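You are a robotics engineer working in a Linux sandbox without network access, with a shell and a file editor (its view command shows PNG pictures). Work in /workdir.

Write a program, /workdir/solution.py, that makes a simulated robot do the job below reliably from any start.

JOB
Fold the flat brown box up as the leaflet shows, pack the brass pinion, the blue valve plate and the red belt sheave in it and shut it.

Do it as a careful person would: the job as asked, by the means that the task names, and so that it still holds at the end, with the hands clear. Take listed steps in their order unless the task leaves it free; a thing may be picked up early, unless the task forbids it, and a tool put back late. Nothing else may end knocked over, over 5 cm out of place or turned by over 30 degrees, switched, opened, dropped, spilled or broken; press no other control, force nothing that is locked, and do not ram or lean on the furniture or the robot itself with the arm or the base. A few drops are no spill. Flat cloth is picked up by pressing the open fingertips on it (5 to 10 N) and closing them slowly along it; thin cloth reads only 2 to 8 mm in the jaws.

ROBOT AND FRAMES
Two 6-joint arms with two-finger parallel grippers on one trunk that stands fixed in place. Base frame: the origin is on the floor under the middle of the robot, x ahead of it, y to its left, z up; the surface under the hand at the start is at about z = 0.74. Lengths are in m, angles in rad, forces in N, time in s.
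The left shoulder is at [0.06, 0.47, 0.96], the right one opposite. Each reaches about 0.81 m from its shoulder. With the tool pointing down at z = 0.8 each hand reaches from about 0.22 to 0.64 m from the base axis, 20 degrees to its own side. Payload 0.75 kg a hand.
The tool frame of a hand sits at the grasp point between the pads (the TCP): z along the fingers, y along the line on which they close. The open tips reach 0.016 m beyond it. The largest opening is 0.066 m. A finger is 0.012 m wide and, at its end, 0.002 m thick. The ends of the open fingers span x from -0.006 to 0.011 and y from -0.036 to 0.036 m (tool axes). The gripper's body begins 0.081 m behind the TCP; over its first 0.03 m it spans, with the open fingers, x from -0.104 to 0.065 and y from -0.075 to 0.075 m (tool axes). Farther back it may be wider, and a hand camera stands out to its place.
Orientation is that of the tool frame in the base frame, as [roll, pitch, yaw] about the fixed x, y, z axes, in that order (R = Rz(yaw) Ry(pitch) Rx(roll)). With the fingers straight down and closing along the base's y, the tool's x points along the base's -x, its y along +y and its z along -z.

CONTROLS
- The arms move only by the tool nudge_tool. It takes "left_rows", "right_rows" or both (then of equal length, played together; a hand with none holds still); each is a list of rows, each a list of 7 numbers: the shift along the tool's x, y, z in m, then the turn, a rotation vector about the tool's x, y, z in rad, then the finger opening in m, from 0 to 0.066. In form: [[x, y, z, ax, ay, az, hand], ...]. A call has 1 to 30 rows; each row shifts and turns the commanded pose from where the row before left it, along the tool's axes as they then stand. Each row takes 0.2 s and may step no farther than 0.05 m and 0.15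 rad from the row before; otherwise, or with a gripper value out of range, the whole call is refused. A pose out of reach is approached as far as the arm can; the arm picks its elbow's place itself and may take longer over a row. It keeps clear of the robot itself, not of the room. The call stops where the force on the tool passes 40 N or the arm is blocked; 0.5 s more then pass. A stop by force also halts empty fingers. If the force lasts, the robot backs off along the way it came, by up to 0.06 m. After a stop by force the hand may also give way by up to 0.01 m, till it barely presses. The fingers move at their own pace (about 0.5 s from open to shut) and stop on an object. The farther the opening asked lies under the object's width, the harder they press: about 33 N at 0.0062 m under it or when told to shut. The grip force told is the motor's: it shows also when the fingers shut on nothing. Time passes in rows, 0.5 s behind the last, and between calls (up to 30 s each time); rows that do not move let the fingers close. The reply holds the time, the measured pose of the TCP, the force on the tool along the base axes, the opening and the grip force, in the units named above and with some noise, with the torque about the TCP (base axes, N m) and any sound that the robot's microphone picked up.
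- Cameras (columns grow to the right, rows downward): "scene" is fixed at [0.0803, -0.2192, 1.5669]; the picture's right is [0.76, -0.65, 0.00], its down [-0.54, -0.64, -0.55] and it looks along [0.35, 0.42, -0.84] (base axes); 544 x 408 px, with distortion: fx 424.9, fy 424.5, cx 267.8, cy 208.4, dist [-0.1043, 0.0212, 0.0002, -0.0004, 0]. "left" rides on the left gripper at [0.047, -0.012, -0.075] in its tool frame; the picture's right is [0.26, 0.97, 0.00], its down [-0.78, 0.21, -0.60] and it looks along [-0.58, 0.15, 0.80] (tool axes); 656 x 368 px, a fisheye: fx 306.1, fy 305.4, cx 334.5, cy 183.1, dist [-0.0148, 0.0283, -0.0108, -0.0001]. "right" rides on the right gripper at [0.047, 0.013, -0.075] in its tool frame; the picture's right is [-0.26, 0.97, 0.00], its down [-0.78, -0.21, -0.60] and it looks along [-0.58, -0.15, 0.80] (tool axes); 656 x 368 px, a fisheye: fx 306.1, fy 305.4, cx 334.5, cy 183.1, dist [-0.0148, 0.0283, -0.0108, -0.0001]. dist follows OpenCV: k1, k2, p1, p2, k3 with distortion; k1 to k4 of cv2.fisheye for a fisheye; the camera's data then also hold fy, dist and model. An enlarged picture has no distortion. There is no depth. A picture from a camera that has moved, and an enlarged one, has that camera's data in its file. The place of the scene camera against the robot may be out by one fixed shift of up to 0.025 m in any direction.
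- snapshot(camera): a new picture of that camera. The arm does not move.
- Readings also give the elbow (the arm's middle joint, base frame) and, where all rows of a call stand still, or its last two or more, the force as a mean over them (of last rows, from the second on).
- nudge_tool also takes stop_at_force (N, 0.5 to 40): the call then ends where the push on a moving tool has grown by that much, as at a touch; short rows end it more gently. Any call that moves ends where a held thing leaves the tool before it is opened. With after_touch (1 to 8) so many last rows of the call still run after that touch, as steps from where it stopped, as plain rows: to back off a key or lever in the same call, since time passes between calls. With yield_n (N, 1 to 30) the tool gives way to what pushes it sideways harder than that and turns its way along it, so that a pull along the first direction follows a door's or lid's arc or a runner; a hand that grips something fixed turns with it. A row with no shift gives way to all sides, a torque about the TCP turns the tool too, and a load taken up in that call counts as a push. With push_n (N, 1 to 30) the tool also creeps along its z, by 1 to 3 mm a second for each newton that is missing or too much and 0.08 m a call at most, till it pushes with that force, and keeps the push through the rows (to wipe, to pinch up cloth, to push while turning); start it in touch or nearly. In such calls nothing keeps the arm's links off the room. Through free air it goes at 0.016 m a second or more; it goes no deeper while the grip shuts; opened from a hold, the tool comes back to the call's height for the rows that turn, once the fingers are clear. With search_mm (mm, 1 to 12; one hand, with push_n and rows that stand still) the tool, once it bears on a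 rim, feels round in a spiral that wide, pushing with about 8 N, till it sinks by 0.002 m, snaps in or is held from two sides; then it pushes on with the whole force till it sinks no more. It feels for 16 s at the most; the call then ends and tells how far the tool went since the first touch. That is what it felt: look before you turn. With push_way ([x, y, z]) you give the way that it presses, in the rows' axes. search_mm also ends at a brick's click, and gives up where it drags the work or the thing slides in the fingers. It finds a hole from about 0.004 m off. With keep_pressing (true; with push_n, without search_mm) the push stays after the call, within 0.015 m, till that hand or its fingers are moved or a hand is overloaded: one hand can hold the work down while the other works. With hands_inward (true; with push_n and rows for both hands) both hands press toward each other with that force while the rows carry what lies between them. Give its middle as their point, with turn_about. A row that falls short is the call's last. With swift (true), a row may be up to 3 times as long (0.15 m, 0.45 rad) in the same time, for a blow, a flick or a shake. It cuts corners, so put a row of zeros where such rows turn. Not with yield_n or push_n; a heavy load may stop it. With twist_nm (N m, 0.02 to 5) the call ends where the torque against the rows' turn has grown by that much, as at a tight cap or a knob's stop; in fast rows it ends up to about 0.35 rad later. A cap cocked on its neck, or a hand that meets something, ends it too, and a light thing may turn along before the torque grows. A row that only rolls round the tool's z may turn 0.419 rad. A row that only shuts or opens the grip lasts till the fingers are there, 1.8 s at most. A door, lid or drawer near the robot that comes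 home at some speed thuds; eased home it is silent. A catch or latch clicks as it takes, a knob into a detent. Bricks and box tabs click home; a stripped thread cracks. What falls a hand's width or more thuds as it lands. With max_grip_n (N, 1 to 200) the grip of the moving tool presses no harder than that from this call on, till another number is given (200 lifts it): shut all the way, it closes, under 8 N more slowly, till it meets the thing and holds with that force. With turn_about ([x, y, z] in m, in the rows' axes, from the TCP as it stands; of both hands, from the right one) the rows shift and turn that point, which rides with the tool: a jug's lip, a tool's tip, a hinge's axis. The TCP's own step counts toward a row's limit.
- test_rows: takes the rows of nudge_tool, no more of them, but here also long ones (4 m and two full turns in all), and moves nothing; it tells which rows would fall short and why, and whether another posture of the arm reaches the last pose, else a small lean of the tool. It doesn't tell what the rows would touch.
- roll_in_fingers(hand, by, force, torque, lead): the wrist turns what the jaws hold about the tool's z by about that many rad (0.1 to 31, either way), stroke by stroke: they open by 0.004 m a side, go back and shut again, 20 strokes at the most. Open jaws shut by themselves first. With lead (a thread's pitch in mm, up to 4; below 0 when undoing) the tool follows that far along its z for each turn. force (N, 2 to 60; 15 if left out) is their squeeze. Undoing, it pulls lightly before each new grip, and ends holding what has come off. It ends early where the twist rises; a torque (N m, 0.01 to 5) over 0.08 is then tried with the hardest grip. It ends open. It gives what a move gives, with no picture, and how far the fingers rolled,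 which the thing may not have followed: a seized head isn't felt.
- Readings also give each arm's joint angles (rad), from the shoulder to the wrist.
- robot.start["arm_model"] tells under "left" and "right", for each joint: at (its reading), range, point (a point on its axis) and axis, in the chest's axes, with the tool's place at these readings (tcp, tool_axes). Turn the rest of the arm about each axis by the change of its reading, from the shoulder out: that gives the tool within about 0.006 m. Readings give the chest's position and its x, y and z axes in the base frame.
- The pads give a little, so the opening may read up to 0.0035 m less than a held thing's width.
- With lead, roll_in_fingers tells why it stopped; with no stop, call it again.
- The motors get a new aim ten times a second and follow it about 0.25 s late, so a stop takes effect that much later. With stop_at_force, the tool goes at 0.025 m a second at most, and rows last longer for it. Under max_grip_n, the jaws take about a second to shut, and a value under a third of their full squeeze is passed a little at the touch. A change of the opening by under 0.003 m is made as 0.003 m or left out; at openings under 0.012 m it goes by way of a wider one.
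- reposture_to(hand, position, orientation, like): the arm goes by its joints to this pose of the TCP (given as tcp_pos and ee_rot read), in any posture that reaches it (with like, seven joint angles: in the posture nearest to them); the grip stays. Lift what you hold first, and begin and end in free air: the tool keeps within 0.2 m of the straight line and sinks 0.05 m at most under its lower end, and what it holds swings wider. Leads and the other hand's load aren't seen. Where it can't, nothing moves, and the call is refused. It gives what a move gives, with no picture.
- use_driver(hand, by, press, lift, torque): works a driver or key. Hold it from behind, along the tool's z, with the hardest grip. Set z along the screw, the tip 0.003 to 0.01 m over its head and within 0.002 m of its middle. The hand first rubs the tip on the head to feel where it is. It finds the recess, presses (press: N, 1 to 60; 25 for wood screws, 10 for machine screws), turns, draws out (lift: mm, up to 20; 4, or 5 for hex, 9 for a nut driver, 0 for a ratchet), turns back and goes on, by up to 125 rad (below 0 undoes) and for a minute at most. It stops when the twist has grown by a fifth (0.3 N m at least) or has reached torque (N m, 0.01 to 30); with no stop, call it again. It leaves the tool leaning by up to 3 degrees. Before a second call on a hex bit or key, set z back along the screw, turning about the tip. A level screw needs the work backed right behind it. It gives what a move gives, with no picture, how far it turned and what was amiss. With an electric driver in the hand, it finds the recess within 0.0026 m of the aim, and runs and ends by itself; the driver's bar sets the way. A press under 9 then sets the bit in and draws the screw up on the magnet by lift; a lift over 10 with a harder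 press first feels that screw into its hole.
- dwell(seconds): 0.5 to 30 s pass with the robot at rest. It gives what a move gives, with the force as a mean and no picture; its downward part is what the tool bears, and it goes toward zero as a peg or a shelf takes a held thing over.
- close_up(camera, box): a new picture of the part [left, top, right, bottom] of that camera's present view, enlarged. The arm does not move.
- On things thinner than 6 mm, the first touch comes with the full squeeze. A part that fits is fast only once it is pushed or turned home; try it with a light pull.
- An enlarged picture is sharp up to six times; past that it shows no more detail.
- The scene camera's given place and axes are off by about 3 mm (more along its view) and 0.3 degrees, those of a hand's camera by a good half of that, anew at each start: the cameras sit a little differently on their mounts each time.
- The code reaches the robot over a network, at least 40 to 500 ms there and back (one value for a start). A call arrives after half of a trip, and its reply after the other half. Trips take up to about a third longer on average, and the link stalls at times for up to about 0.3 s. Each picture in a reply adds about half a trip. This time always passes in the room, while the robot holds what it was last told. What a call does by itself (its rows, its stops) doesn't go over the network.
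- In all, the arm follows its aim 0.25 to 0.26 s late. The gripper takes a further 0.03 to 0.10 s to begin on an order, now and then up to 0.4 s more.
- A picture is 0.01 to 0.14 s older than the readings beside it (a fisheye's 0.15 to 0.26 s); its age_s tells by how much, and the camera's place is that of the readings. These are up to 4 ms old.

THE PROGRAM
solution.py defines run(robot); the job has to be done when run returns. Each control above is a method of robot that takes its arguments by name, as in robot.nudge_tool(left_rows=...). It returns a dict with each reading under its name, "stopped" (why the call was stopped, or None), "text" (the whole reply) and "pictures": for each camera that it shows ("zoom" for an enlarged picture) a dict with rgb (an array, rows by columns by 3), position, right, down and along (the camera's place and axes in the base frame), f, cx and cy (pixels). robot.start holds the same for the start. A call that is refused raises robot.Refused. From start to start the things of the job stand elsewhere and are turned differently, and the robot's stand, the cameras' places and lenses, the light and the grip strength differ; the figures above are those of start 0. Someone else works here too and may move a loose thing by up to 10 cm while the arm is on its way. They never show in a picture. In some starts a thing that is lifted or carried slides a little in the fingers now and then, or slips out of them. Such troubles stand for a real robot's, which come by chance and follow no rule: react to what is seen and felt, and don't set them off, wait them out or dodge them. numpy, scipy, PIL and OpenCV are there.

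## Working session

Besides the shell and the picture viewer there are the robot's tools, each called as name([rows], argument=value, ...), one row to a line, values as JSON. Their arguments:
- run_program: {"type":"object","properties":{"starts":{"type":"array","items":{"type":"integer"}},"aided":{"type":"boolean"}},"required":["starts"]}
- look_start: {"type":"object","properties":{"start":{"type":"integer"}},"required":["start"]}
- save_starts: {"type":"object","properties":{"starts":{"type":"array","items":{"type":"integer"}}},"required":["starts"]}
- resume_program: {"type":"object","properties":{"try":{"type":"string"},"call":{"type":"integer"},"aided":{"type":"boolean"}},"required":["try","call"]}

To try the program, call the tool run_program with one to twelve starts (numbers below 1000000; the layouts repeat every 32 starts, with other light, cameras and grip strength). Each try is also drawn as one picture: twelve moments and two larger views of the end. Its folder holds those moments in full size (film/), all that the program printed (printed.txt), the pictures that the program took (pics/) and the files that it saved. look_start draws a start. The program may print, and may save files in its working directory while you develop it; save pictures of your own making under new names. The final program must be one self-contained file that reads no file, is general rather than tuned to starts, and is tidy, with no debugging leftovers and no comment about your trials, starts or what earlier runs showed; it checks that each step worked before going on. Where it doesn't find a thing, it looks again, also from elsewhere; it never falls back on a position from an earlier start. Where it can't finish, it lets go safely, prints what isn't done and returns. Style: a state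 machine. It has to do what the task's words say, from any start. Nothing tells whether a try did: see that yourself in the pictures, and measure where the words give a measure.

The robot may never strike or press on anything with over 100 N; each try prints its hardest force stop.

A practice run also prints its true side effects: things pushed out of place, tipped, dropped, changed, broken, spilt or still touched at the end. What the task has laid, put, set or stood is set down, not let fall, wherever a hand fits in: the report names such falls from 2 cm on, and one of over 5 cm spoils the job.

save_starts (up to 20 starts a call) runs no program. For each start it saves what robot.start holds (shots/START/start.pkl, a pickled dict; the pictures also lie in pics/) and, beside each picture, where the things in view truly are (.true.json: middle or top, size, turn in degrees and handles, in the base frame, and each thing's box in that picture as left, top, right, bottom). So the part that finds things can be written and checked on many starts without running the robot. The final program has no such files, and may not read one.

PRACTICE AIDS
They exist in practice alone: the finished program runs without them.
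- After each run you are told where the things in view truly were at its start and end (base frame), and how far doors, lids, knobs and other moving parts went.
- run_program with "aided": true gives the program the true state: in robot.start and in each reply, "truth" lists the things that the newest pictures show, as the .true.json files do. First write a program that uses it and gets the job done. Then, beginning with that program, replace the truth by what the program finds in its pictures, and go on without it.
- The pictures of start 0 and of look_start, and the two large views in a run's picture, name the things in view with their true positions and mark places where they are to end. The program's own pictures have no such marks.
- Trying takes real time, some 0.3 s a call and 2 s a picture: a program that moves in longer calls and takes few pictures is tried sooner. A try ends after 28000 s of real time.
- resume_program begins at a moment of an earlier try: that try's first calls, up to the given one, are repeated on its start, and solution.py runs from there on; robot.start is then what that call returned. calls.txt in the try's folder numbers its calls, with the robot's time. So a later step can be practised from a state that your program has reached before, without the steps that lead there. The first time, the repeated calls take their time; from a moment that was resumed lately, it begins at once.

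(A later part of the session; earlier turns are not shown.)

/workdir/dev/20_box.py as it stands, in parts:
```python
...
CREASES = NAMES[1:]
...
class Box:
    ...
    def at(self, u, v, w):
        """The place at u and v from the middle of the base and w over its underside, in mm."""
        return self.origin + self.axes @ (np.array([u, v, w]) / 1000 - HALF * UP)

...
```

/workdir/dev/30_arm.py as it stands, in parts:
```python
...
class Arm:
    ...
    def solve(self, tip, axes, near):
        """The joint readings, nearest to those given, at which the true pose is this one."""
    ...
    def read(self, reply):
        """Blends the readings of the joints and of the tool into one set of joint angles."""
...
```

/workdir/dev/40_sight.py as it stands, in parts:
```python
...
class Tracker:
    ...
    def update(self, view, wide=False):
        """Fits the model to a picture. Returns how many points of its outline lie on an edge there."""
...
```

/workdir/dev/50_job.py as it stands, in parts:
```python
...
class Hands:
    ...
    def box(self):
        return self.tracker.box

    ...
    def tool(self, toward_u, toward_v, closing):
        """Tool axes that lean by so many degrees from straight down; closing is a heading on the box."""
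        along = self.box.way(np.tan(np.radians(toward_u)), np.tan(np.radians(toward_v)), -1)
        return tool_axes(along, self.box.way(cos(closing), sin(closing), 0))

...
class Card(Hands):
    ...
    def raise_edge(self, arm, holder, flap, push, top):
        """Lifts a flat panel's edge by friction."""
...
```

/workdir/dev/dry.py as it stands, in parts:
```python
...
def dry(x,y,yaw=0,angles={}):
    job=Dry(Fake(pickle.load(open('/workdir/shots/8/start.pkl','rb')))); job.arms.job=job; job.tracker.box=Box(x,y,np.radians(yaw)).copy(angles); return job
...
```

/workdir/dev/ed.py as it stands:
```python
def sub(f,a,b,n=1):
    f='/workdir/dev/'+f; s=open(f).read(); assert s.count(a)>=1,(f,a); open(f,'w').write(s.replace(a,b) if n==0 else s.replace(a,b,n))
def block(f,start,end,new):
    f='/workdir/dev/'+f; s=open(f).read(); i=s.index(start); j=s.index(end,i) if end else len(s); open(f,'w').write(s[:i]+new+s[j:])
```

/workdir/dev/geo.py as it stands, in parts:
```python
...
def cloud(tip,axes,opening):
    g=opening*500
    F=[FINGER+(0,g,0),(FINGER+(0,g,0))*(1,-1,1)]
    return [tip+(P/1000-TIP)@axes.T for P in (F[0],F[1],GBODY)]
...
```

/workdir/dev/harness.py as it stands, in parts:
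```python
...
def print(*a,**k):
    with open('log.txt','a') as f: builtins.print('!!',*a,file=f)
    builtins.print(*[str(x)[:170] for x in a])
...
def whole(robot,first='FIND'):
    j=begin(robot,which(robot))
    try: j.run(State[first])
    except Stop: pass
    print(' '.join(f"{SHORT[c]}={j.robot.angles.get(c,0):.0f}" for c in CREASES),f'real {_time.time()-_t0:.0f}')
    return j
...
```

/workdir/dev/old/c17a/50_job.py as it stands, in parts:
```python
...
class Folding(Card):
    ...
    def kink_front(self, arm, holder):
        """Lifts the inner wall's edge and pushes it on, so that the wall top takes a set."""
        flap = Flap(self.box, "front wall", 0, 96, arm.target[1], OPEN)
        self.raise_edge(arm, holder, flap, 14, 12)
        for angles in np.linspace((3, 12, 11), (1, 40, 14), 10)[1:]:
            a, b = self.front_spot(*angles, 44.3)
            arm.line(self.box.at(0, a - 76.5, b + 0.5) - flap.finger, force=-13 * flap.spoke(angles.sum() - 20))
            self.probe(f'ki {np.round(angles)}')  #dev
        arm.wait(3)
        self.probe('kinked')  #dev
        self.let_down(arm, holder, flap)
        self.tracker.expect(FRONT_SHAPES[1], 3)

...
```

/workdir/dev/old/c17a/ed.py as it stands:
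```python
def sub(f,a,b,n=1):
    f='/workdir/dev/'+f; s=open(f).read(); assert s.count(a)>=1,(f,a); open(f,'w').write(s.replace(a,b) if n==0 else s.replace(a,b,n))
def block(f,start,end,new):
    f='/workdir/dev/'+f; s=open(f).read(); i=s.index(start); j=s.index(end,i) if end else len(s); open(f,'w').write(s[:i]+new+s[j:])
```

```bash
cd /workdir; sed -n 5,16p runs/145_start230/log.txt; grep -A6 "^look" runs/145_start230/log.txt | sed -n 10,17p
```

```text
   pushed fS=91 nS=90 fFE=90 nFE=92 fBE=94 nBE=91 @=[0.383, 0.036]-1 | r [-2 -140  9] e[-7 1 -1] F[-7 -21  9] g66.1
   lifted  | r [-2 -140  11] e[-7 1 -4] F[0 -15 -7] g66.1
   ki [3. 3. 2.] FW=2 WT=2 IW=2 | r [-1 -140  16] e[-6 1 -2] F[1 -8 -6] g66.1
   ki [4. 4. 3.] FW=4 WT=4 | r [-1 -139  21] e[-6 1 0] F[-2 -9 -5] g66.1
   ki [5. 5. 4.] IW=4 | r [-1 -139  23] e[-5 1 -1] F[-5 -11 -5] g66.1
   ki [6. 6. 5.] WT=6 IW=6 | r [ 0 -138  27] e[-5 1 -1] F[-4 -11 -5] g66.1
   ki [7. 7. 6.]  | r [ 0 -138  29] e[-4 1 -2] F[-4 -10 -4] g66.1
   ki [9. 7. 6.] FW=0 WT=0 IW=0 | r [-2 -121  42] e[-7 17 8] F[0 -1 -5] g66.1
   ki [10.  8.  7.]  | r [-2 -120  44] e[-7 17 7] F[1 1 -4] g66.1
   ki [11.  9.  8.]  | r [-2 -122  47] e[-7 14 6] F[1 0 -5] g66.1
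   ki [12. 10.  9.]  | r [-1 -121  49] e[-6 14 5] F[2 0 -5] g66.1
   ki [13. 11. 10.]  | r [-2 -119  51] e[-7 14 4] F[1 0 -5] g66.1
look 183 [328, 96, 132] m0.01 t=345 d[1 1]-0 @[0.382, 0.036]0
   pushed  | r [-1 -140  9] e[-5 1 -1] F[-8 -21 10] g66.1
   lifted  | r [-1 -140  9] e[-5 1 -6] F[2 -12 -6] g66.1
   ki [3. 3. 2.] FW=2 WT=2 | r [ 0 -140  15] e[-5 1 -3] F[3 -6 -5] g66.1
   ki [4. 4. 3.] IW=2 | r [ 0 -140  18] e[-5 1 -3] F[-2 -10 -5] g66.1
   ki [5. 5. 4.] FW=4 WT=4 IW=4 | r [ 0 -139  22] e[-4 1 -3] F[-3 -11 -6] g66.1
   ki [6. 6. 5.] WT=6 | r [ 0 -139  25] e[-4 1 -2] F[-3 -11 -5] g66.1
--
```

```bash
cd /workdir; cp dev/old/c17a/50_job.py dev/50_job.py; python3 - <<'E'
exec(open('dev/ed.py').read())
sub('50_job.py','self.raise_edge(arm, holder, flap, 14, 12)','self.raise_edge(arm, holder, flap, 14, 21)')
sub('50_job.py','np.linspace((3, 12, 11), (1, 40, 14), 10)[1:]','np.linspace((10, 11, 10), (5, 40, 14), 10)[1:]')
sub('50_job.py','angles.sum() - 20','angles.sum() - 24')
E
dev/mk <<'E'
PROBE=['lifted','kinked']; STOP='BACK_WALL'
def run(robot): whole(robot)
E
```

```text
(no output)
```

run_program(starts=[230,218,179,58,28,228,171,172], aided=true)

```text
start 230: the program ran to its end; ended at 388 s after 181 calls; force stops 0; side effects: sb box is still touched; picture: runs/146_start230/film.png
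truly, at the start (base frame, m): flat brown box middle [0.382, 0.317, 0.741], turned 2.0 degrees; brass pinion middle [0.418, 0.002, 0.749], turned 59.0 degrees; flat brown box inside top [0.382, 0.319, 0.743], turned 2.0 degrees; blue valve plate middle [0.515, 0.026, 0.749], turned 59.0 degrees; red belt sheave middle [0.465, -0.183, 0.749], turned -172.0 degrees; flat brown box right side middle [0.497, 0.321, 0.741], turned to 0.0 degrees (shut 90.0, open 0.0); flat brown box back wall middle [0.379, 0.417, 0.741], turned to -0.0 degrees (shut 90.0, open 0.0); flat brown box front wall middle [0.386, 0.218, 0.741], turned to -0.0 degrees (shut 90.0, open 0.0); flat brown box right back ear middle [0.493, 0.42, 0.741], turned to 0.0 degrees (shut 90.0, open 0.0); flat brown box wall top middle [0.387, 0.192, 0.741], turned to -0.0 degrees (shut 90.0, open 0.0); flat brown box left side middle [0.268, 0.313, 0.741], turned to 0.0 degrees (shut 90.0, open 0.0); flat brown box right front ear middle [0.5, 0.22, 0.741], turned to -0.0 degrees (shut 90.0, open 0.0); flat brown box inner wall middle [0.388, 0.167, 0.741], turned to 0.0 degrees (shut 90.0, open 0.0); flat brown box left back ear middle [0.265, 0.412, 0.741], turned to 0.0 degrees (shut 90.0, open 0.0); flat brown box left front ear middle [0.272, 0.212, 0.741], turned to -0.0 degrees (shut 90.0, open 0.0); flat brown box lid middle [0.376, 0.511, 0.741], turned to 0.0 degrees (shut 90.0, open 0.0)
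truly, at the end (base frame, m): flat brown box middle [0.385, 0.036, 0.741], turned 0.0 degrees; brass pinion middle [0.369, -0.234, 0.749], turned 46.0 degrees; flat brown box inside top [0.385, 0.038, 0.743], turned 0.0 degrees; blue valve plate middle [0.407, -0.31, 0.749], turned 25.0 degrees; red belt sheave middle [0.474, -0.233, 0.749], turned -178.0 degrees; flat brown box wall top middle [0.384, -0.037, 0.787], turned to 88.5 degrees (shut 90.0, open 0.0); flat brown box back wall middle [0.385, 0.136, 0.742], turned to 0.0 degrees (shut 90.0, open 0.0); flat brown box right back ear middle [0.451, 0.107, 0.763], turned to 95.4 degrees (shut 90.0, open 0.0); flat brown box inner wall middle [0.384, -0.033, 0.765], turned to 90.5 degrees (shut 90.0, open 0.0); flat brown box left back ear middle [0.319, 0.11, 0.764], turned to 89.7 degrees (shut 90.0, open 0.0); flat brown box front wall middle [0.384, -0.041, 0.764], turned to 89.4 degrees (shut 90.0, open 0.0); flat brown box right front ear middle [0.447, -0.037, 0.763], turned to 89.6 degrees (shut 90.0, open 0.0); flat brown box right side middle [0.476, 0.036, 0.764], turned to 91.1 degrees (shut 90.0, open 0.0); flat brown box left side middle [0.293, 0.037, 0.764], turned to 90.2 degrees (shut 90.0, open 0.0); flat brown box lid middle [0.385, 0.23, 0.742], turned to -0.0 degrees (shut 90.0, open 0.0); flat brown box right lid wing middle [0.49, 0.232, 0.742], turned to 0.1 degrees (shut 90.0, open 0.0)
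truly, parts that move: flat brown box right side turns from 90 (shut) to 0 (open) degrees: 0 at the start, 0 to 157.4 on the way, 91.1 at the end; flat brown box back wall turns from 90 (shut) to 0 (open) degrees: -0 at the start, -0 to 0.1 on the way, 0 at the end; flat brown box front wall turns from 90 (shut) to 0 (open) degrees: -0 at the start, -0 to 90.6 on the way, 89.4 at the end; flat brown box right back ear turns from 90 (shut) to 0 (open) degrees: 0 at the start, -65.2 to 135.2 on the way, 95.4 at the end; flat brown box wall top turns from 90 (shut) to 0 (open) degrees: -0 at the start, -0.5 to 88.5 on the way, 88.5 at the end; flat brown box left side turns from 90 (shut) to 0 (open) degrees: 0 at the start, 0 to 150.1 on the way, 90.2 at the end; flat brown box right front ear turns from 90 (shut) to 0 (open) degrees: -0 at the start, -65.3 to 134.3 on the way, 89.6 at the end; flat brown box inner wall turns from 90 (shut) to 0 (open) degrees: 0 at the start, -0.5 to 105.5 on the way, 90.5 at the end
Carrying the brass pinion: a move was cut short: stopped in row 6 (right hand): the held thing left the tool; the commanded pose is now the measured one
fS=91 nS=90 fFE=90 nFE=90 fBE=95 nBE=90 FW=89 WT=88 IW=90 BW=0 L=-0 fW=0 nW=0 FL=0 real 491

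start 218: the program ran to its end; ended at 366 s after 199 calls; force stops 0; side effects: sb box is still touched; picture: runs/146_start218/film.png
truly, at the start (base frame, m): flat brown box middle [0.334, 0.156, 0.741], turned 81.0 degrees; brass pinion middle [0.397, -0.048, 0.749], turned 127.0 degrees; flat brown box inside top [0.332, 0.156, 0.743], turned 81.0 degrees; blue valve plate middle [0.575, 0.263, 0.749], turned -134.0 degrees; red belt sheave middle [0.518, 0.022, 0.749], turned -82.0 degrees; flat brown box left side middle [0.315, 0.043, 0.741], turned to 0.0 degrees (shut 90.0, open 0.0); flat brown box right side middle [0.352, 0.269, 0.741], turned to 0.0 degrees (shut 90.0, open 0.0); flat brown box left front ear middle [0.416, 0.027, 0.741], turned to -0.0 degrees (shut 90.0, open 0.0); flat brown box right front ear middle [0.453, 0.252, 0.741], turned to -0.0 degrees (shut 90.0, open 0.0); flat brown box right back ear middle [0.255, 0.285, 0.741], turned to 0.0 degrees (shut 90.0, open 0.0); flat brown box front wall middle [0.432, 0.14, 0.741], turned to -0.0 degrees (shut 90.0, open 0.0); flat brown box left back ear middle [0.218, 0.06, 0.741], turned to 0.0 degrees (shut 90.0, open 0.0); flat brown box wall top middle [0.457, 0.136, 0.741], turned to -0.0 degrees (shut 90.0, open 0.0); flat brown box back wall middle [0.236, 0.172, 0.741], turned to -0.0 degrees (shut 90.0, open 0.0); flat brown box inner wall middle [0.482, 0.132, 0.741], turned to -0.0 degrees (shut 90.0, open 0.0); flat brown box right lid wing middle [0.157, 0.291, 0.741], turned to 0.0 degrees (shut 90.0, open 0.0)
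truly, at the end (base frame, m): flat brown box middle [0.395, 0.045, 0.741], turned 4.0 degrees; brass pinion middle [0.604, -0.095, 0.749], turned 110.0 degrees; flat brown box inside top [0.395, 0.047, 0.743], turned 4.0 degrees; blue valve plate middle [0.642, -0.174, 0.749], turned 29.0 degrees; red belt sheave middle [0.58, -0.233, 0.749], turned -105.0 degrees; flat brown box back wall middle [0.389, 0.144, 0.742], turned to 0.1 degrees (shut 90.0, open 0.0); flat brown box wall top middle [0.4, -0.028, 0.787], turned to 85.6 degrees (shut 90.0, open 0.0); flat brown box right back ear middle [0.456, 0.121, 0.764], turned to 94.4 degrees (shut 90.0, open 0.0); flat brown box inner wall middle [0.4, -0.024, 0.765], turned to 93.5 degrees (shut 90.0, open 0.0); flat brown box left back ear middle [0.325, 0.115, 0.764], turned to 88.1 degrees (shut 90.0, open 0.0); flat brown box front wall middle [0.4, -0.032, 0.764], turned to 89.4 degrees (shut 90.0, open 0.0); flat brown box right front ear middle [0.463, -0.024, 0.764], turned to 89.6 degrees (shut 90.0, open 0.0); flat brown box right side middle [0.486, 0.051, 0.764], turned to 90.2 degrees (shut 90.0, open 0.0); flat brown box left side middle [0.304, 0.039, 0.764], turned to 90.2 degrees (shut 90.0, open 0.0); flat brown box lid middle [0.382, 0.238, 0.742], turned to -0.1 degrees (shut 90.0, open 0.0); flat brown box right lid wing middle [0.486, 0.248, 0.742], turned to 0.0 degrees (shut 90.0, open 0.0)
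truly, parts that move: flat brown box left side turns from 90 (shut) to 0 (open) degrees: 0 at the start, -0.2 to 148.7 on the way, 90.2 at the end; flat brown box right side turns from 90 (shut) to 0 (open) degrees: 0 at the start, -0.1 to 151.1 on the way, 90.2 at the end; flat brown box left front ear turns from 90 (shut) to 0 (open) degrees: -0 at the start, -36.1 to 132.5 on the way, 89.6 at the end; flat brown box right front ear turns from 90 (shut) to 0 (open) degrees: -0 at the start, -44.1 to 140.9 on the way, 89.6 at the end; flat brown box right back ear turns from 90 (shut) to 0 (open) degrees: 0 at the start, -44.1 to 131.6 on the way, 94.4 at the end; flat brown box front wall turns from 90 (shut) to 0 (open) degrees: -0 at the start, -0.1 to 90.6 on the way, 89.4 at the end; flat brown box left back ear turns from 90 (shut) to 0 (open) degrees: 0 at the start, -36 to 138.6 on the way, 88.1 at the end; flat brown box wall top turns from 90 (shut) to 0 (open) degrees: -0 at the start, -0.1 to 85.6 on the way, 85.6 at the end
fS=90 nS=90 fFE=90 nFE=90 fBE=94 nBE=88 FW=89 WT=86 IW=94 BW=0 L=-0 fW=0 nW=0 FL=0 real 498

start 179: the program ran to its end; ended at 315 s after 151 calls; force stops 0; side effects: sb box is still touched; picture: runs/146_start179/film.png
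truly, at the start (base frame, m): flat brown box middle [0.411, 0.187, 0.741], turned -3.0 degrees; brass pinion middle [0.419, -0.052, 0.749], turned -142.0 degrees; flat brown box inside top [0.411, 0.189, 0.743], turned -3.0 degrees; blue valve plate middle [0.505, -0.053, 0.749], turned -42.0 degrees; red belt sheave middle [0.612, -0.159, 0.749], turned 105.0 degrees; flat brown box inner wall middle [0.403, 0.037, 0.741], turned to 0.0 degrees (shut 90.0, open 0.0); flat brown box wall top middle [0.404, 0.062, 0.741], turned to -0.0 degrees (shut 90.0, open 0.0); flat brown box front wall middle [0.406, 0.088, 0.741], turned to -0.0 degrees (shut 90.0, open 0.0); flat brown box left front ear middle [0.292, 0.092, 0.741], turned to -0.0 degrees (shut 90.0, open 0.0); flat brown box left side middle [0.297, 0.193, 0.741], turned to 0.0 degrees (shut 90.0, open 0.0); flat brown box right front ear middle [0.519, 0.08, 0.741], turned to -0.0 degrees (shut 90.0, open 0.0); flat brown box left back ear middle [0.302, 0.292, 0.741], turned to 0.0 degrees (shut 90.0, open 0.0); flat brown box back wall middle [0.416, 0.286, 0.741], turned to -0.0 degrees (shut 90.0, open 0.0); flat brown box right side middle [0.525, 0.181, 0.741], turned to 0.0 degrees (shut 90.0, open 0.0); flat brown box left lid wing middle [0.317, 0.389, 0.741], turned to 0.0 degrees (shut 90.0, open 0.0); flat brown box lid middle [0.421, 0.38, 0.741], turned to 0.0 degrees (shut 90.0, open 0.0)
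truly, at the end (base frame, m): flat brown box middle [0.386, 0.039, 0.741], turned -1.0 degrees; brass pinion middle [0.419, -0.229, 0.749], turned -157.0 degrees; flat brown box inside top [0.386, 0.041, 0.743], turned -1.0 degrees; blue valve plate middle [0.321, -0.228, 0.749], turned 42.0 degrees; red belt sheave middle [0.612, -0.159, 0.749], turned 105.0 degrees; flat brown box wall top middle [0.385, -0.034, 0.787], turned to 84.7 degrees (shut 90.0, open 0.0); flat brown box back wall middle [0.387, 0.138, 0.742], turned to 0.0 degrees (shut 90.0, open 0.0); flat brown box left back ear middle [0.321, 0.113, 0.764], turned to 89.5 degrees (shut 90.0, open 0.0); flat brown box right back ear middle [0.452, 0.109, 0.763], turned to 95.1 degrees (shut 90.0, open 0.0); flat brown box inner wall middle [0.385, -0.031, 0.765], turned to 94.4 degrees (shut 90.0, open 0.0); flat brown box front wall middle [0.385, -0.038, 0.764], turned to 89.4 degrees (shut 90.0, open 0.0); flat brown box left front ear middle [0.322, -0.034, 0.764], turned to 89.6 degrees (shut 90.0, open 0.0); flat brown box right front ear middle [0.447, -0.035, 0.763], turned to 89.6 degrees (shut 90.0, open 0.0); flat brown box left side middle [0.294, 0.04, 0.764], turned to 90.9 degrees (shut 90.0, open 0.0); flat brown box right side middle [0.476, 0.038, 0.764], turned to 91.6 degrees (shut 90.0, open 0.0); flat brown box lid middle [0.388, 0.232, 0.742], turned to -0.0 degrees (shut 90.0, open 0.0)
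truly, parts that move: flat brown box inner wall turns from 90 (shut) to 0 (open) degrees: 0 at the start, 0 to 108.4 on the way, 94.4 at the end; flat brown box wall top turns from 90 (shut) to 0 (open) degrees: -0 at the start, -0.1 to 97.2 on the way, 84.7 at the end; flat brown box front wall turns from 90 (shut) to 0 (open) degrees: -0 at the start, -0 to 90.6 on the way, 89.4 at the end; flat brown box left front ear turns from 90 (shut) to 0 (open) degrees: -0 at the start, -42 to 141.1 on the way, 89.6 at the end; flat brown box left side turns from 90 (shut) to 0 (open) degrees: 0 at the start, 0 to 150.3 on the way, 90.9 at the end; flat brown box right front ear turns from 90 (shut) to 0 (open) degrees: -0 at the start, -37.3 to 135 on the way, 89.6 at the end; flat brown box left back ear turns from 90 (shut) to 0 (open) degrees: 0 at the start, -42 to 142.4 on the way, 89.5 at the end; flat brown box back wall turns from 90 (shut) to 0 (open) degrees: -0 at the start, -0 to 0.1 on the way, 0 at the end
fS=92 nS=91 fFE=90 nFE=90 fBE=95 nBE=90 FW=89 WT=85 IW=94 BW=0 L=-0 fW=0 nW=0 FL=0 real 414

start 58: the program ran to its end; ended at 425 s after 212 calls; force stops 0; side effects: sb box is still touched; picture: runs/146_start58/film.png
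truly, at the start (base frame, m): flat brown box middle [0.334, 0.156, 0.741], turned 81.0 degrees; brass pinion middle [0.397, -0.048, 0.749], turned 127.0 degrees; flat brown box inside top [0.332, 0.156, 0.743], turned 81.0 degrees; blue valve plate middle [0.575, 0.263, 0.749], turned -134.0 degrees; red belt sheave middle [0.518, 0.022, 0.749], turned -82.0 degrees; flat brown box left side middle [0.315, 0.043, 0.741], turned to 0.0 degrees (shut 90.0, open 0.0); flat brown box left front ear middle [0.416, 0.027, 0.741], turned to -0.0 degrees (shut 90.0, open 0.0); flat brown box right side middle [0.352, 0.269, 0.741], turned to 0.0 degrees (shut 90.0, open 0.0); flat brown box left back ear middle [0.218, 0.06, 0.741], turned to 0.0 degrees (shut 90.0, open 0.0); flat brown box right front ear middle [0.453, 0.252, 0.741], turned to -0.0 degrees (shut 90.0, open 0.0); flat brown box right back ear middle [0.255, 0.285, 0.741], turned to 0.0 degrees (shut 90.0, open 0.0); flat brown box front wall middle [0.432, 0.14, 0.741], turned to -0.0 degrees (shut 90.0, open 0.0); flat brown box wall top middle [0.457, 0.136, 0.741], turned to -0.0 degrees (shut 90.0, open 0.0); flat brown box inner wall middle [0.482, 0.132, 0.741], turned to -0.0 degrees (shut 90.0, open 0.0); flat brown box back wall middle [0.236, 0.172, 0.741], turned to -0.0 degrees (shut 90.0, open 0.0); flat brown box right lid wing middle [0.157, 0.291, 0.741], turned to 0.0 degrees (shut 90.0, open 0.0)
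truly, at the end (base frame, m): flat brown box middle [0.392, 0.042, 0.741], turned 5.0 degrees; brass pinion middle [0.604, -0.098, 0.749], turned 110.0 degrees; flat brown box inside top [0.392, 0.044, 0.743], turned 5.0 degrees; blue valve plate middle [0.637, -0.174, 0.749], turned 28.0 degrees; red belt sheave middle [0.58, -0.235, 0.749], turned -105.0 degrees; flat brown box back wall middle [0.384, 0.141, 0.742], turned to 0.0 degrees (shut 90.0, open 0.0); flat brown box wall top middle [0.398, -0.031, 0.787], turned to 88.2 degrees (shut 90.0, open 0.0); flat brown box right back ear middle [0.451, 0.119, 0.763], turned to 93.9 degrees (shut 90.0, open 0.0); flat brown box left back ear middle [0.32, 0.11, 0.764], turned to 90.3 degrees (shut 90.0, open 0.0); flat brown box inner wall middle [0.397, -0.027, 0.765], turned to 90.9 degrees (shut 90.0, open 0.0); flat brown box front wall middle [0.398, -0.034, 0.764], turned to 89.3 degrees (shut 90.0, open 0.0); flat brown box right front ear middle [0.46, -0.026, 0.763], turned to 89.6 degrees (shut 90.0, open 0.0); flat brown box right side middle [0.482, 0.05, 0.764], turned to 91.4 degrees (shut 90.0, open 0.0); flat brown box left side middle [0.301, 0.035, 0.764], turned to 90.2 degrees (shut 90.0, open 0.0); flat brown box lid middle [0.377, 0.235, 0.742], turned to -0.1 degrees (shut 90.0, open 0.0); flat brown box right lid wing middle [0.48, 0.246, 0.742], turned to 0.1 degrees (shut 90.0, open 0.0)
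truly, parts that move: flat brown box left side turns from 90 (shut) to 0 (open) degrees: 0 at the start, -0.2 to 148.4 on the way, 90.2 at the end; flat brown box left front ear turns from 90 (shut) to 0 (open) degrees: -0 at the start, -34.9 to 132.9 on the way, 89.6 at the end; flat brown box right side turns from 90 (shut) to 0 (open) degrees: 0 at the start, -0.1 to 148.4 on the way, 91.4 at the end; flat brown box left back ear turns from 90 (shut) to 0 (open) degrees: 0 at the start, -34.8 to 133.8 on the way, 90.3 at the end; flat brown box right front ear turns from 90 (shut) to 0 (open) degrees: -0 at the start, -34.3 to 133.4 on the way, 89.6 at the end; flat brown box right back ear turns from 90 (shut) to 0 (open) degrees: 0 at the start, -34.3 to 124 on the way, 93.9 at the end; flat brown box front wall turns from 90 (shut) to 0 (open) degrees: -0 at the start, -0.1 to 90.7 on the way, 89.3 at the end; flat brown box wall top turns from 90 (shut) to 0 (open) degrees: -0 at the start, -0 to 98.4 on the way, 88.2 at the end
fS=91 nS=90 fFE=90 nFE=90 fBE=94 nBE=90 FW=89 WT=88 IW=91 BW=0 L=-0 fW=0 nW=0 FL=0 real 549

start 28: the program ran to its end; ended at 339 s after 176 calls; force stops 0; side effects: sb box is still touched; picture: runs/146_start28/film.png
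truly, at the start (base frame, m): flat brown box middle [0.35, 0.123, 0.741], turned 67.0 degrees; brass pinion middle [0.417, -0.076, 0.749], turned 12.0 degrees; flat brown box inside top [0.348, 0.123, 0.743], turned 67.0 degrees; blue valve plate middle [0.598, -0.049, 0.749], turned -155.0 degrees; red belt sheave middle [0.607, -0.206, 0.749], turned 172.0 degrees; flat brown box left front ear middle [0.399, -0.022, 0.741], turned to -0.0 degrees (shut 90.0, open 0.0); flat brown box left side middle [0.305, 0.017, 0.741], turned to 0.0 degrees (shut 90.0, open 0.0); flat brown box back wall middle [0.258, 0.161, 0.741], turned to -0.0 degrees (shut 90.0, open 0.0); flat brown box right side middle [0.394, 0.228, 0.741], turned to 0.0 degrees (shut 90.0, open 0.0); flat brown box right back ear middle [0.303, 0.266, 0.741], turned to 0.0 degrees (shut 90.0, open 0.0); flat brown box front wall middle [0.441, 0.084, 0.741], turned to -0.0 degrees (shut 90.0, open 0.0); flat brown box left back ear middle [0.215, 0.056, 0.741], turned to 0.0 degrees (shut 90.0, open 0.0); flat brown box lid middle [0.171, 0.198, 0.741], turned to -0.0 degrees (shut 90.0, open 0.0); flat brown box wall top middle [0.465, 0.074, 0.741], turned to -0.0 degrees (shut 90.0, open 0.0); flat brown box right front ear middle [0.488, 0.188, 0.741], turned to -0.0 degrees (shut 90.0, open 0.0); flat brown box right lid wing middle [0.209, 0.295, 0.741], turned to 0.0 degrees (shut 90.0, open 0.0)
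truly, at the end (base frame, m): flat brown box middle [0.383, 0.04, 0.741], turned 3.0 degrees; brass pinion middle [0.519, -0.231, 0.749], turned -8.0 degrees; flat brown box inside top [0.383, 0.042, 0.743], turned 3.0 degrees; blue valve plate middle [0.6, -0.09, 0.749], turned -146.0 degrees; red belt sheave middle [0.607, -0.206, 0.749], turned 172.0 degrees; flat brown box wall top middle [0.387, -0.033, 0.787], turned to 89.9 degrees (shut 90.0, open 0.0); flat brown box back wall middle [0.379, 0.139, 0.742], turned to 0.0 degrees (shut 90.0, open 0.0); flat brown box right back ear middle [0.446, 0.117, 0.764], turned to 89.2 degrees (shut 90.0, open 0.0); flat brown box left back ear middle [0.314, 0.11, 0.764], turned to 89.5 degrees (shut 90.0, open 0.0); flat brown box inner wall middle [0.387, -0.03, 0.764], turned to 89.2 degrees (shut 90.0, open 0.0); flat brown box front wall middle [0.387, -0.037, 0.764], turned to 89.4 degrees (shut 90.0, open 0.0); flat brown box left front ear middle [0.324, -0.036, 0.764], turned to 89.6 degrees (shut 90.0, open 0.0); flat brown box right front ear middle [0.45, -0.03, 0.764], turned to 89.6 degrees (shut 90.0, open 0.0); flat brown box right side middle [0.475, 0.044, 0.764], turned to 89.3 degrees (shut 90.0, open 0.0); flat brown box left side middle [0.292, 0.036, 0.764], turned to 90.0 degrees (shut 90.0, open 0.0); flat brown box lid middle [0.374, 0.233, 0.742], turned to -0.0 degrees (shut 90.0, open 0.0)
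truly, parts that move: flat brown box left front ear turns from 90 (shut) to 0 (open) degrees: -0 at the start, -45.8 to 140.7 on the way, 89.6 at the end; flat brown box left side turns from 90 (shut) to 0 (open) degrees: 0 at the start, -0.1 to 151.1 on the way, 90 at the end; flat brown box back wall turns from 90 (shut) to 0 (open) degrees: -0 at the start, -0.1 to 0.1 on the way, 0 at the end; flat brown box right side turns from 90 (shut) to 0 (open) degrees: 0 at the start, 0 to 147 on the way, 89.3 at the end; flat brown box right back ear turns from 90 (shut) to 0 (open) degrees: 0 at the start, -28.7 to 132.1 on the way, 89.2 at the end; flat brown box front wall turns from 90 (shut) to 0 (open) degrees: -0 at the start, -0 to 90.3 on the way, 89.4 at the end; flat brown box left back ear turns from 90 (shut) to 0 (open) degrees: 0 at the start, -45.8 to 129.7 on the way, 89.5 at the end; flat brown box lid turns from 90 (shut) to 0 (open) degrees: -0 at the start, -0.1 to 0.2 on the way, -0 at the end
fS=89 nS=90 fFE=90 nFE=90 fBE=89 nBE=90 FW=89 WT=90 IW=89 BW=0 L=-0 fW=0 nW=0 FL=0 real 467

start 228: the program ran to its end; ended at 366 s after 155 calls; force stops 0; side effects: sb box is still touched; picture: runs/146_start228/film.png
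truly, at the start (base frame, m): flat brown box middle [0.392, 0.004, 0.741], turned -28.0 degrees; brass pinion middle [0.326, -0.302, 0.749], turned 19.0 degrees; flat brown box inside top [0.393, 0.006, 0.743], turned -28.0 degrees; blue valve plate middle [0.509, -0.22, 0.749], turned -106.0 degrees; red belt sheave middle [0.584, -0.29, 0.749], turned -176.0 degrees; flat brown box left front ear middle [0.244, -0.031, 0.741], turned to -0.0 degrees (shut 90.0, open 0.0); flat brown box left side middle [0.292, 0.059, 0.741], turned to 0.0 degrees (shut 90.0, open 0.0); flat brown box front wall middle [0.345, -0.083, 0.741], turned to -0.0 degrees (shut 90.0, open 0.0); flat brown box wall top middle [0.333, -0.106, 0.741], turned to -0.0 degrees (shut 90.0, open 0.0); flat brown box inner wall middle [0.321, -0.128, 0.741], turned to 0.0 degrees (shut 90.0, open 0.0); flat brown box left back ear middle [0.339, 0.145, 0.741], turned to 0.0 degrees (shut 90.0, open 0.0); flat brown box back wall middle [0.44, 0.091, 0.741], turned to -0.0 degrees (shut 90.0, open 0.0); flat brown box right front ear middle [0.444, -0.14, 0.741], turned to -0.0 degrees (shut 90.0, open 0.0); flat brown box right side middle [0.493, -0.05, 0.741], turned to 0.0 degrees (shut 90.0, open 0.0); flat brown box left lid wing middle [0.394, 0.226, 0.741], turned to 0.0 degrees (shut 90.0, open 0.0); flat brown box right back ear middle [0.54, 0.037, 0.741], turned to 0.0 degrees (shut 90.0, open 0.0)
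truly, at the end (base frame, m): flat brown box middle [0.38, 0.047, 0.741], turned 0.0 degrees; brass pinion middle [0.326, -0.302, 0.749], turned 19.0 degrees; flat brown box inside top [0.38, 0.049, 0.743], turned 0.0 degrees; blue valve plate middle [0.509, -0.22, 0.749], turned -106.0 degrees; red belt sheave middle [0.584, -0.29, 0.749], turned -176.0 degrees; flat brown box wall top middle [0.38, -0.027, 0.787], turned to 87.7 degrees (shut 90.0, open 0.0); flat brown box back wall middle [0.379, 0.146, 0.741], turned to 0.0 degrees (shut 90.0, open 0.0); flat brown box right back ear middle [0.445, 0.119, 0.763], turned to 93.5 degrees (shut 90.0, open 0.0); flat brown box left back ear middle [0.313, 0.12, 0.764], turned to 90.0 degrees (shut 90.0, open 0.0); flat brown box inner wall middle [0.38, -0.023, 0.765], turned to 91.4 degrees (shut 90.0, open 0.0); flat brown box front wall middle [0.38, -0.03, 0.764], turned to 89.4 degrees (shut 90.0, open 0.0); flat brown box left front ear middle [0.317, -0.027, 0.764], turned to 89.6 degrees (shut 90.0, open 0.0); flat brown box right front ear middle [0.442, -0.026, 0.763], turned to 89.6 degrees (shut 90.0, open 0.0); flat brown box left side middle [0.288, 0.047, 0.764], turned to 89.5 degrees (shut 90.0, open 0.0); flat brown box right side middle [0.471, 0.047, 0.764], turned to 91.4 degrees (shut 90.0, open 0.0); flat brown box lid middle [0.379, 0.24, 0.741], turned to -0.0 degrees (shut 90.0, open 0.0)
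truly, parts that move: flat brown box left front ear turns from 90 (shut) to 0 (open) degrees: -0 at the start, -37.6 to 131 on the way, 89.6 at the end; flat brown box left side turns from 90 (shut) to 0 (open) degrees: 0 at the start, 0 to 148.9 on the way, 89.5 at the end; flat brown box front wall turns from 90 (shut) to 0 (open) degrees: -0 at the start, -0 to 90.7 on the way, 89.4 at the end; flat brown box wall top turns from 90 (shut) to 0 (open) degrees: -0 at the start, -7.1 to 97.8 on the way, 87.7 at the end; flat brown box inner wall turns from 90 (shut) to 0 (open) degrees: 0 at the start, -1.9 to 108.6 on the way, 91.4 at the end; flat brown box left back ear turns from 90 (shut) to 0 (open) degrees: 0 at the start, -37.6 to 142.3 on the way, 90 at the end; flat brown box back wall turns from 90 (shut) to 0 (open) degrees: -0 at the start, -0 to 0.3 on the way, 0 at the end; flat brown box right front ear turns from 90 (shut) to 0 (open) degrees: -0 at the start, -38.4 to 126.3 on the way, 89.6 at the end
Trying to roll the front wall over the ears: the front wall has sprung back
fS=91 nS=90 fFE=90 nFE=90 fBE=94 nBE=90 FW=89 WT=88 IW=91 BW=0 L=-0 fW=0 nW=0 FL=0 real 487

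start 171: the program ran to its end; ended at 346 s after 152 calls; force stops 0; side effects: sb box is still touched; picture: runs/146_start171/film.png
truly, at the start (base frame, m): flat brown box middle [0.371, 0.237, 0.741], turned -39.0 degrees; brass pinion middle [0.511, -0.174, 0.749], turned 161.0 degrees; flat brown box inside top [0.372, 0.239, 0.743], turned -39.0 degrees; blue valve plate middle [0.48, -0.252, 0.749], turned -8.0 degrees; red belt sheave middle [0.47, -0.067, 0.749], turned -22.0 degrees; flat brown box front wall middle [0.308, 0.161, 0.741], turned to -0.0 degrees (shut 90.0, open 0.0); flat brown box wall top middle [0.291, 0.141, 0.741], turned to -0.0 degrees (shut 90.0, open 0.0); flat brown box inner wall middle [0.275, 0.121, 0.741], turned to 0.0 degrees (shut 90.0, open 0.0); flat brown box right front ear middle [0.394, 0.086, 0.741], turned to -0.0 degrees (shut 90.0, open 0.0); flat brown box right side middle [0.459, 0.165, 0.741], turned to 0.0 degrees (shut 90.0, open 0.0); flat brown box left front ear middle [0.218, 0.231, 0.741], turned to -0.0 degrees (shut 90.0, open 0.0); flat brown box left side middle [0.282, 0.31, 0.741], turned to 0.0 degrees (shut 90.0, open 0.0); flat brown box back wall middle [0.434, 0.314, 0.741], turned to -0.0 degrees (shut 90.0, open 0.0); flat brown box right back ear middle [0.521, 0.241, 0.741], turned to 0.0 degrees (shut 90.0, open 0.0); flat brown box left back ear middle [0.345, 0.386, 0.741], turned to 0.0 degrees (shut 90.0, open 0.0); flat brown box lid middle [0.493, 0.387, 0.741], turned to 0.0 degrees (shut 90.0, open 0.0)
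truly, at the end (base frame, m): flat brown box middle [0.384, 0.039, 0.741], turned 0.0 degrees; brass pinion middle [0.601, -0.17, 0.749], turned 155.0 degrees; flat brown box inside top [0.384, 0.041, 0.743], turned 0.0 degrees; blue valve plate middle [0.48, -0.252, 0.749], turned -8.0 degrees; red belt sheave middle [0.58, -0.269, 0.749], turned -46.0 degrees; flat brown box back wall middle [0.384, 0.139, 0.742], turned to 0.0 degrees (shut 90.0, open 0.0); flat brown box wall top middle [0.384, -0.034, 0.787], turned to 83.9 degrees (shut 90.0, open 0.0); flat brown box right back ear middle [0.45, 0.111, 0.764], turned to 93.4 degrees (shut 90.0, open 0.0); flat brown box left back ear middle [0.318, 0.114, 0.764], turned to 88.3 degrees (shut 90.0, open 0.0); flat brown box inner wall middle [0.384, -0.03, 0.765], turned to 95.2 degrees (shut 90.0, open 0.0); flat brown box front wall middle [0.384, -0.037, 0.764], turned to 89.4 degrees (shut 90.0, open 0.0); flat brown box right front ear middle [0.446, -0.034, 0.764], turned to 89.6 degrees (shut 90.0, open 0.0); flat brown box right side middle [0.475, 0.039, 0.764], turned to 90.4 degrees (shut 90.0, open 0.0); flat brown box left side middle [0.292, 0.04, 0.764], turned to 89.8 degrees (shut 90.0, open 0.0); flat brown box lid middle [0.385, 0.233, 0.742], turned to -0.0 degrees (shut 90.0, open 0.0); flat brown box right lid wing middle [0.489, 0.235, 0.742], turned to 0.1 degrees (shut 90.0, open 0.0)
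truly, parts that move: flat brown box front wall turns from 90 (shut) to 0 (open) degrees: -0 at the start, -0 to 90.6 on the way, 89.4 at the end; flat brown box wall top turns from 90 (shut) to 0 (open) degrees: -0 at the start, -0.1 to 97.8 on the way, 83.9 at the end; flat brown box inner wall turns from 90 (shut) to 0 (open) degrees: 0 at the start, 0 to 108.8 on the way, 95.2 at the end; flat brown box right front ear turns from 90 (shut) to 0 (open) degrees: -0 at the start, -32.8 to 127.5 on the way, 89.6 at the end; flat brown box right side turns from 90 (shut) to 0 (open) degrees: 0 at the start, 0 to 148 on the way, 90.4 at the end; flat brown box left front ear turns from 90 (shut) to 0 (open) degrees: -0 at the start, -35.3 to 134.7 on the way, 89.6 at the end; flat brown box left side turns from 90 (shut) to 0 (open) degrees: 0 at the start, 0 to 148.4 on the way, 89.8 at the end; flat brown box back wall turns from 90 (shut) to 0 (open) degrees: -0 at the start, -0 to 0.1 on the way, 0 at the end
fS=90 nS=90 fFE=90 nFE=90 fBE=93 nBE=88 FW=89 WT=84 IW=95 BW=0 L=-0 fW=0 nW=0 FL=0 real 451

start 172: the program ran to its end; ended at 337 s after 151 calls; force stops 0; side effects: sb box is still touched; picture: runs/146_start172/film.png
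truly, at the start (base frame, m): flat brown box middle [0.333, 0.156, 0.741], turned 19.0 degrees; brass pinion middle [0.524, -0.181, 0.749], turned 52.0 degrees; flat brown box inside top [0.333, 0.158, 0.743], turned 19.0 degrees; blue valve plate middle [0.301, -0.077, 0.749], turned -106.0 degrees; red belt sheave middle [0.434, -0.18, 0.749], turned 169.0 degrees; flat brown box front wall middle [0.366, 0.063, 0.741], turned to -0.0 degrees (shut 90.0, open 0.0); flat brown box wall top middle [0.375, 0.038, 0.741], turned to -0.0 degrees (shut 90.0, open 0.0); flat brown box inner wall middle [0.383, 0.014, 0.741], turned to 0.0 degrees (shut 90.0, open 0.0); flat brown box left side middle [0.226, 0.119, 0.741], turned to 0.0 degrees (shut 90.0, open 0.0); flat brown box left front ear middle [0.259, 0.023, 0.741], turned to -0.0 degrees (shut 90.0, open 0.0); flat brown box right side middle [0.441, 0.194, 0.741], turned to 0.0 degrees (shut 90.0, open 0.0); flat brown box right front ear middle [0.475, 0.098, 0.741], turned to -0.0 degrees (shut 90.0, open 0.0); flat brown box back wall middle [0.3, 0.25, 0.741], turned to -0.0 degrees (shut 90.0, open 0.0); flat brown box left back ear middle [0.193, 0.212, 0.741], turned to 0.0 degrees (shut 90.0, open 0.0); flat brown box right back ear middle [0.408, 0.287, 0.741], turned to 0.0 degrees (shut 90.0, open 0.0); flat brown box lid middle [0.269, 0.339, 0.741], turned to -0.0 degrees (shut 90.0, open 0.0)
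truly, at the end (base frame, m): flat brown box middle [0.38, 0.039, 0.741], turned 1.0 degrees; brass pinion middle [0.518, -0.229, 0.749], turned 48.0 degrees; flat brown box inside top [0.38, 0.041, 0.743], turned 1.0 degrees; blue valve plate middle [0.455, -0.305, 0.749], turned -159.0 degrees; red belt sheave middle [0.417, -0.227, 0.749], turned 165.0 degrees; flat brown box wall top middle [0.381, -0.034, 0.787], turned to 88.7 degrees (shut 90.0, open 0.0); flat brown box back wall middle [0.379, 0.138, 0.742], turned to 0.0 degrees (shut 90.0, open 0.0); flat brown box left back ear middle [0.314, 0.111, 0.763], turned to 90.3 degrees (shut 90.0, open 0.0); flat brown box right back ear middle [0.445, 0.111, 0.763], turned to 94.7 degrees (shut 90.0, open 0.0); flat brown box inner wall middle [0.381, -0.031, 0.765], turned to 90.4 degrees (shut 90.0, open 0.0); flat brown box front wall middle [0.381, -0.038, 0.764], turned to 89.4 degrees (shut 90.0, open 0.0); flat brown box right front ear middle [0.443, -0.034, 0.763], turned to 89.6 degrees (shut 90.0, open 0.0); flat brown box left side middle [0.289, 0.038, 0.764], turned to 91.0 degrees (shut 90.0, open 0.0); flat brown box right side middle [0.471, 0.04, 0.764], turned to 91.6 degrees (shut 90.0, open 0.0); flat brown box lid middle [0.378, 0.232, 0.742], turned to -0.0 degrees (shut 90.0, open 0.0); flat brown box left lid wing middle [0.274, 0.234, 0.742], turned to 0.1 degrees (shut 90.0, open 0.0)
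truly, parts that move: flat brown box front wall turns from 90 (shut) to 0 (open) degrees: -0 at the start, -0 to 90.6 on the way, 89.4 at the end; flat brown box wall top turns from 90 (shut) to 0 (open) degrees: -0 at the start, -0.1 to 97.4 on the way, 88.7 at the end; flat brown box inner wall turns from 90 (shut) to 0 (open) degrees: 0 at the start, 0 to 108.4 on the way, 90.4 at the end; flat brown box left side turns from 90 (shut) to 0 (open) degrees: 0 at the start, 0 to 154.1 on the way, 91 at the end; flat brown box left front ear turns from 90 (shut) to 0 (open) degrees: -0 at the start, -56.2 to 140.1 on the way, 89.6 at the end; flat brown box right side turns from 90 (shut) to 0 (open) degrees: 0 at the start, 0 to 157.8 on the way, 91.6 at the end; flat brown box right front ear turns from 90 (shut) to 0 (open) degrees: -0 at the start, -68 to 133 on the way, 89.6 at the end; flat brown box back wall turns from 90 (shut) to 0 (open) degrees: -0 at the start, -0 to 0.1 on the way, 0 at the end
fS=92 nS=91 fFE=90 nFE=90 fBE=95 nBE=90 FW=89 WT=89 IW=90 BW=0 L=-0 fW=0 nW=0 FL=0 real 435
```

```bash
cd /workdir; for s in 230 218 179 58 28 228 171 172; do echo "== $s"; sed -n '/FRONT_WALL/,$p' runs/146_start$s/log.txt | grep -A1 "lifted\|kinked\|eased\|sprung" | grep -v "^--\|HALT\|HEARD" | sed -E 's/[fn](S|FE|BE)=[0-9/]+(\([0-9]\))? ?//g; s/@=?\[[^]]*\]-?[0-9]*//; s/\[[0-9, ]+\] m[0-9.]+ t=[0-9]+//' | cut -c1-110; done
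```

```text
== 230
   lifted  | r [-15 -102  54] e[-19 33 10] F[0 0 -4] g66.1
   kinked  | r [-14 -99 55] e[-19 20 -1] F[-5 -7 2] g66.1
look 165  d[1 2]-0 
   lifted FW=20 WT=24 IW=13 | r [-6 -112  51] e[-11 23  6] F[3 -4 -5] g66.1
   kinked FW=24 | r [-7 -108  52] e[-12 11 -3] F[-5 -11  4] g66.1
look 171  d[1 2]-0  FW=7/6 WT=9/13(3)
== 218
   lifted FW=2 WT=43 IW=17  | r [ 1 -118  55] e[-4 18 11] F[3 -6 -1] g66.1
   kinked FW=0 WT=53 | r [ 1 -112  55] e[-4 7 -1] F[-2 -12  5] g66.1
look 184  d[-3  1]-0  WT=24/25(3) IW=4/1
== 179
   lifted WT=42 IW=23  | r [ 1 -117  54] e[-3 19 10] F[3 -7 -3] g66.0
   kinked WT=48 | r [ 1 -112  56] e[-3 7 0] F[-3 -12  4] g66.0
look 141  d[-2 -1]-0  WT=22/28(3) IW=8/3(3)
== 58
   lifted FW=2 WT=45 IW=19  | r [ 1 -115  58] e[-4 21 13] F[4 -6 -1] g66.0
   kinked FW=0 WT=52 | r [ 1 -111  57] e[-4 8 1] F[1 -8 7] g66.0
look 196  d[-2  2]0  WT=25/29(3) IW=7/2(3)
== 28
   lifted WT=46 IW=17  | r [ 1 -116  56] e[-4 19 11] F[1 -8 -1] g66.0
   kinked WT=52 | r [ 1 -112  57] e[-3 7 1] F[-1 -11  5] g66.0
look 165  d[ 1 -2]-0  WT=24/26(3) IW=4/2
== 228
   lifted WT=40 IW=15  | r [ 1 -122  52] e[-4 13 8] F[2 -8 -1] g66.0
   kinked WT=57 | r [ 1 -110  57] e[-3 8 1] F[-3 -12  7] g66.0
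look 127  d[ 6 -3]-0  WT=26/24(3)
!! Trying to roll the front wall over the ears: the front wall has sprung back
look 140  d[ 6 -3]-0  IW=1/-3(3)
== 171
   lifted WT=8 IW=12  | r [-14 -102  57] e[-19 33 12] F[-1 -2 -3] g66.0
   kinked  | r [-14 -100  54] e[-18 19 -2] F[-4 -6 2] g66.0
look 142  d[-1 -1]-1  WT=8/17(3) IW=12/3(3)
== 172
   lifted FW=2 WT=39 IW=15  | r [ 2 -122  53] e[-3 13 9] F[2 -8 -2] g66.0
   kinked FW=0 WT=52 | r [ 2 -114  56] e[-3 5 0] F[-4 -14  8] g66.0
look 141  d[ 5 -1]-1  WT=24/25(3) IW=3/2(3)
```

```bash
cd /workdir; cp dev/old/c17a/50_job.py dev/50_job.py; sed -n 1,24p dev/geo.py; cat > /tmp/t.py <<'E'
exec(open('/workdir/dev/dry.py').read())
A={c:90 for c in CREASES if 'side' in c or 'ear' in c}; A.update({'front wall':90,'wall top':60,'inner wall':120})
j=dry(0.385,0.04,0,A)
def q(arm,tip,ax):
    try: return np.round(arm.solve(tip,ax,np.array([0,0,1.5,0,1,0])),1)
    except OutOfReach: return None
for ur,lu in ((0,0),(-50,0),(-50,12)):
  for ul,lean in ((70,(0,-30,180)),(70,(-12,-30,180)),(70,(-12,-40,180)),(70,(-12,-30,90)),(70,(-12,-30,270)),(-70,(20,-30,180)),(-70,(30,-20,270)),(-70,(30,-20,90))):
    if ur<0 and ul<0: continue
    R=j.box.at(ur,-73,10),j.tool(lu,-2,90); L=j.box.at(ul,-71,51),j.tool(*lean)
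    g=cKDTree(np.vstack(cloud(*R,0.016))[::2]).query(np.vstack(cloud(*L,0.0))[::2])[0].min()*1000
    print(ur,lu,ul,lean,f'gap {g:.0f}',q(j.left,*L))
E
python3 /tmp/t.py
```

```text
# offline clearance model of the gripper (tool frame, mm, origin at the TCP)
from scipy.spatial import cKDTree
def _box(x0,x1,y0,y1,z0,z1,s=5):
    g=[np.linspace(a,b,max(2,int(abs(b-a)/s)+1)) for a,b in ((x0,x1),(y0,y1),(z0,z1))]
    P=np.stack(np.meshgrid(*g,indexing='ij'),-1).reshape(-1,3)
    m=np.zeros(len(P),bool)
    for k in range(3): m|=(P[:,k]==g[k][0])|(P[:,k]==g[k][-1])
    return P[m]
def _finger():
    out=[]
    for z in np.r_[np.arange(16,-20,-2.),np.arange(-20,-80,-4.)]:
        d=16-z; hw=min(30,5.5+d*24.5/68); y0=min(d*0.087,6); y1=min(1.5+d*0.424,32)
        for x in np.linspace(2.5-hw,2.5+hw,max(4,int(hw))): out+=[(x,y0,z),(x,y1,z)]
        for y in np.linspace(y0,y1,max(2,int((y1-y0)/3))): out+=[(2.5-hw,y,z),(2.5+hw,y,z)]
    return np.array(out)
FINGER=_finger()
GBODY=np.vstack([_box(-32,32,-75,75,-103,-78),_box(38,66,-28,28,-105,-68),_box(-115,-65,-22,22,-125,-80),_box(-70,-30,-12,12,-125,-100),_box(-32,32,-32,32,-200,-103)])
def cloud(tip,axes,opening):
    g=opening*500
    F=[FINGER+(0,g,0),(FINGER+(0,g,0))*(1,-1,1)]
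    return [tip+(P/1000-TIP)@axes.T for P in (F[0],F[1],GBODY)]
def panel_gap(box,P,names=None):
    out={}
    for name in names or NAMES:
0 0 70 (0, -30, 180) gap 2 [-0.8  0.9  1.  -0.5  0.9 -2.1]
0 0 70 (-12, -30, 180) gap 0 [-0.7  1.1  0.7 -0.6  1.2 -2.1]
0 0 70 (-12, -40, 180) gap 2 [-0.7  1.   1.  -0.8  1.  -1.8]
0 0 70 (-12, -30, 90) gap 1 [-0.7  1.1  0.7 -0.6  1.2 -0.6]
0 0 70 (-12, -30, 270) gap 1 [-0.7  1.1  0.7 -0.6  1.2  2.5]
0 0 -70 (20, -30, 180) gap 3 None
0 0 -70 (30, -20, 270) gap 9 [-1.2  0.7  1.6  0.8  0.5  1.4]
0 0 -70 (30, -20, 90) gap 1 [-1.2  0.7  1.6  0.8  0.5 -1.8]
-50 0 70 (0, -30, 180) gap 2 [-0.8  0.9  1.  -0.5  0.9 -2.1]
-50 0 70 (-12, -30, 180) gap 3 [-0.7  1.1  0.7 -0.6  1.2 -2.1]
-50 0 70 (-12, -40, 180) gap 2 [-0.7  1.   1.  -0.8  1.  -1.8]
-50 0 70 (-12, -30, 90) gap 1 [-0.7  1.1  0.7 -0.6  1.2 -0.6]
-50 0 70 (-12, -30, 270) gap 2 [-0.7  1.1  0.7 -0.6  1.2  2.5]
-50 12 70 (0, -30, 180) gap 1 [-0.8  0.9  1.  -0.5  0.9 -2.1]
-50 12 70 (-12, -30, 180) gap 4 [-0.7  1.1  0.7 -0.6  1.2 -2.1]
-50 12 70 (-12, -40, 180) gap 16 [-0.7  1.   1.  -0.8  1.  -1.8]
-50 12 70 (-12, -30, 90) gap 2 [-0.7  1.1  0.7 -0.6  1.2 -0.6]
-50 12 70 (-12, -30, 270) gap 6 [-0.7  1.1  0.7 -0.6  1.2  2.5]
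```

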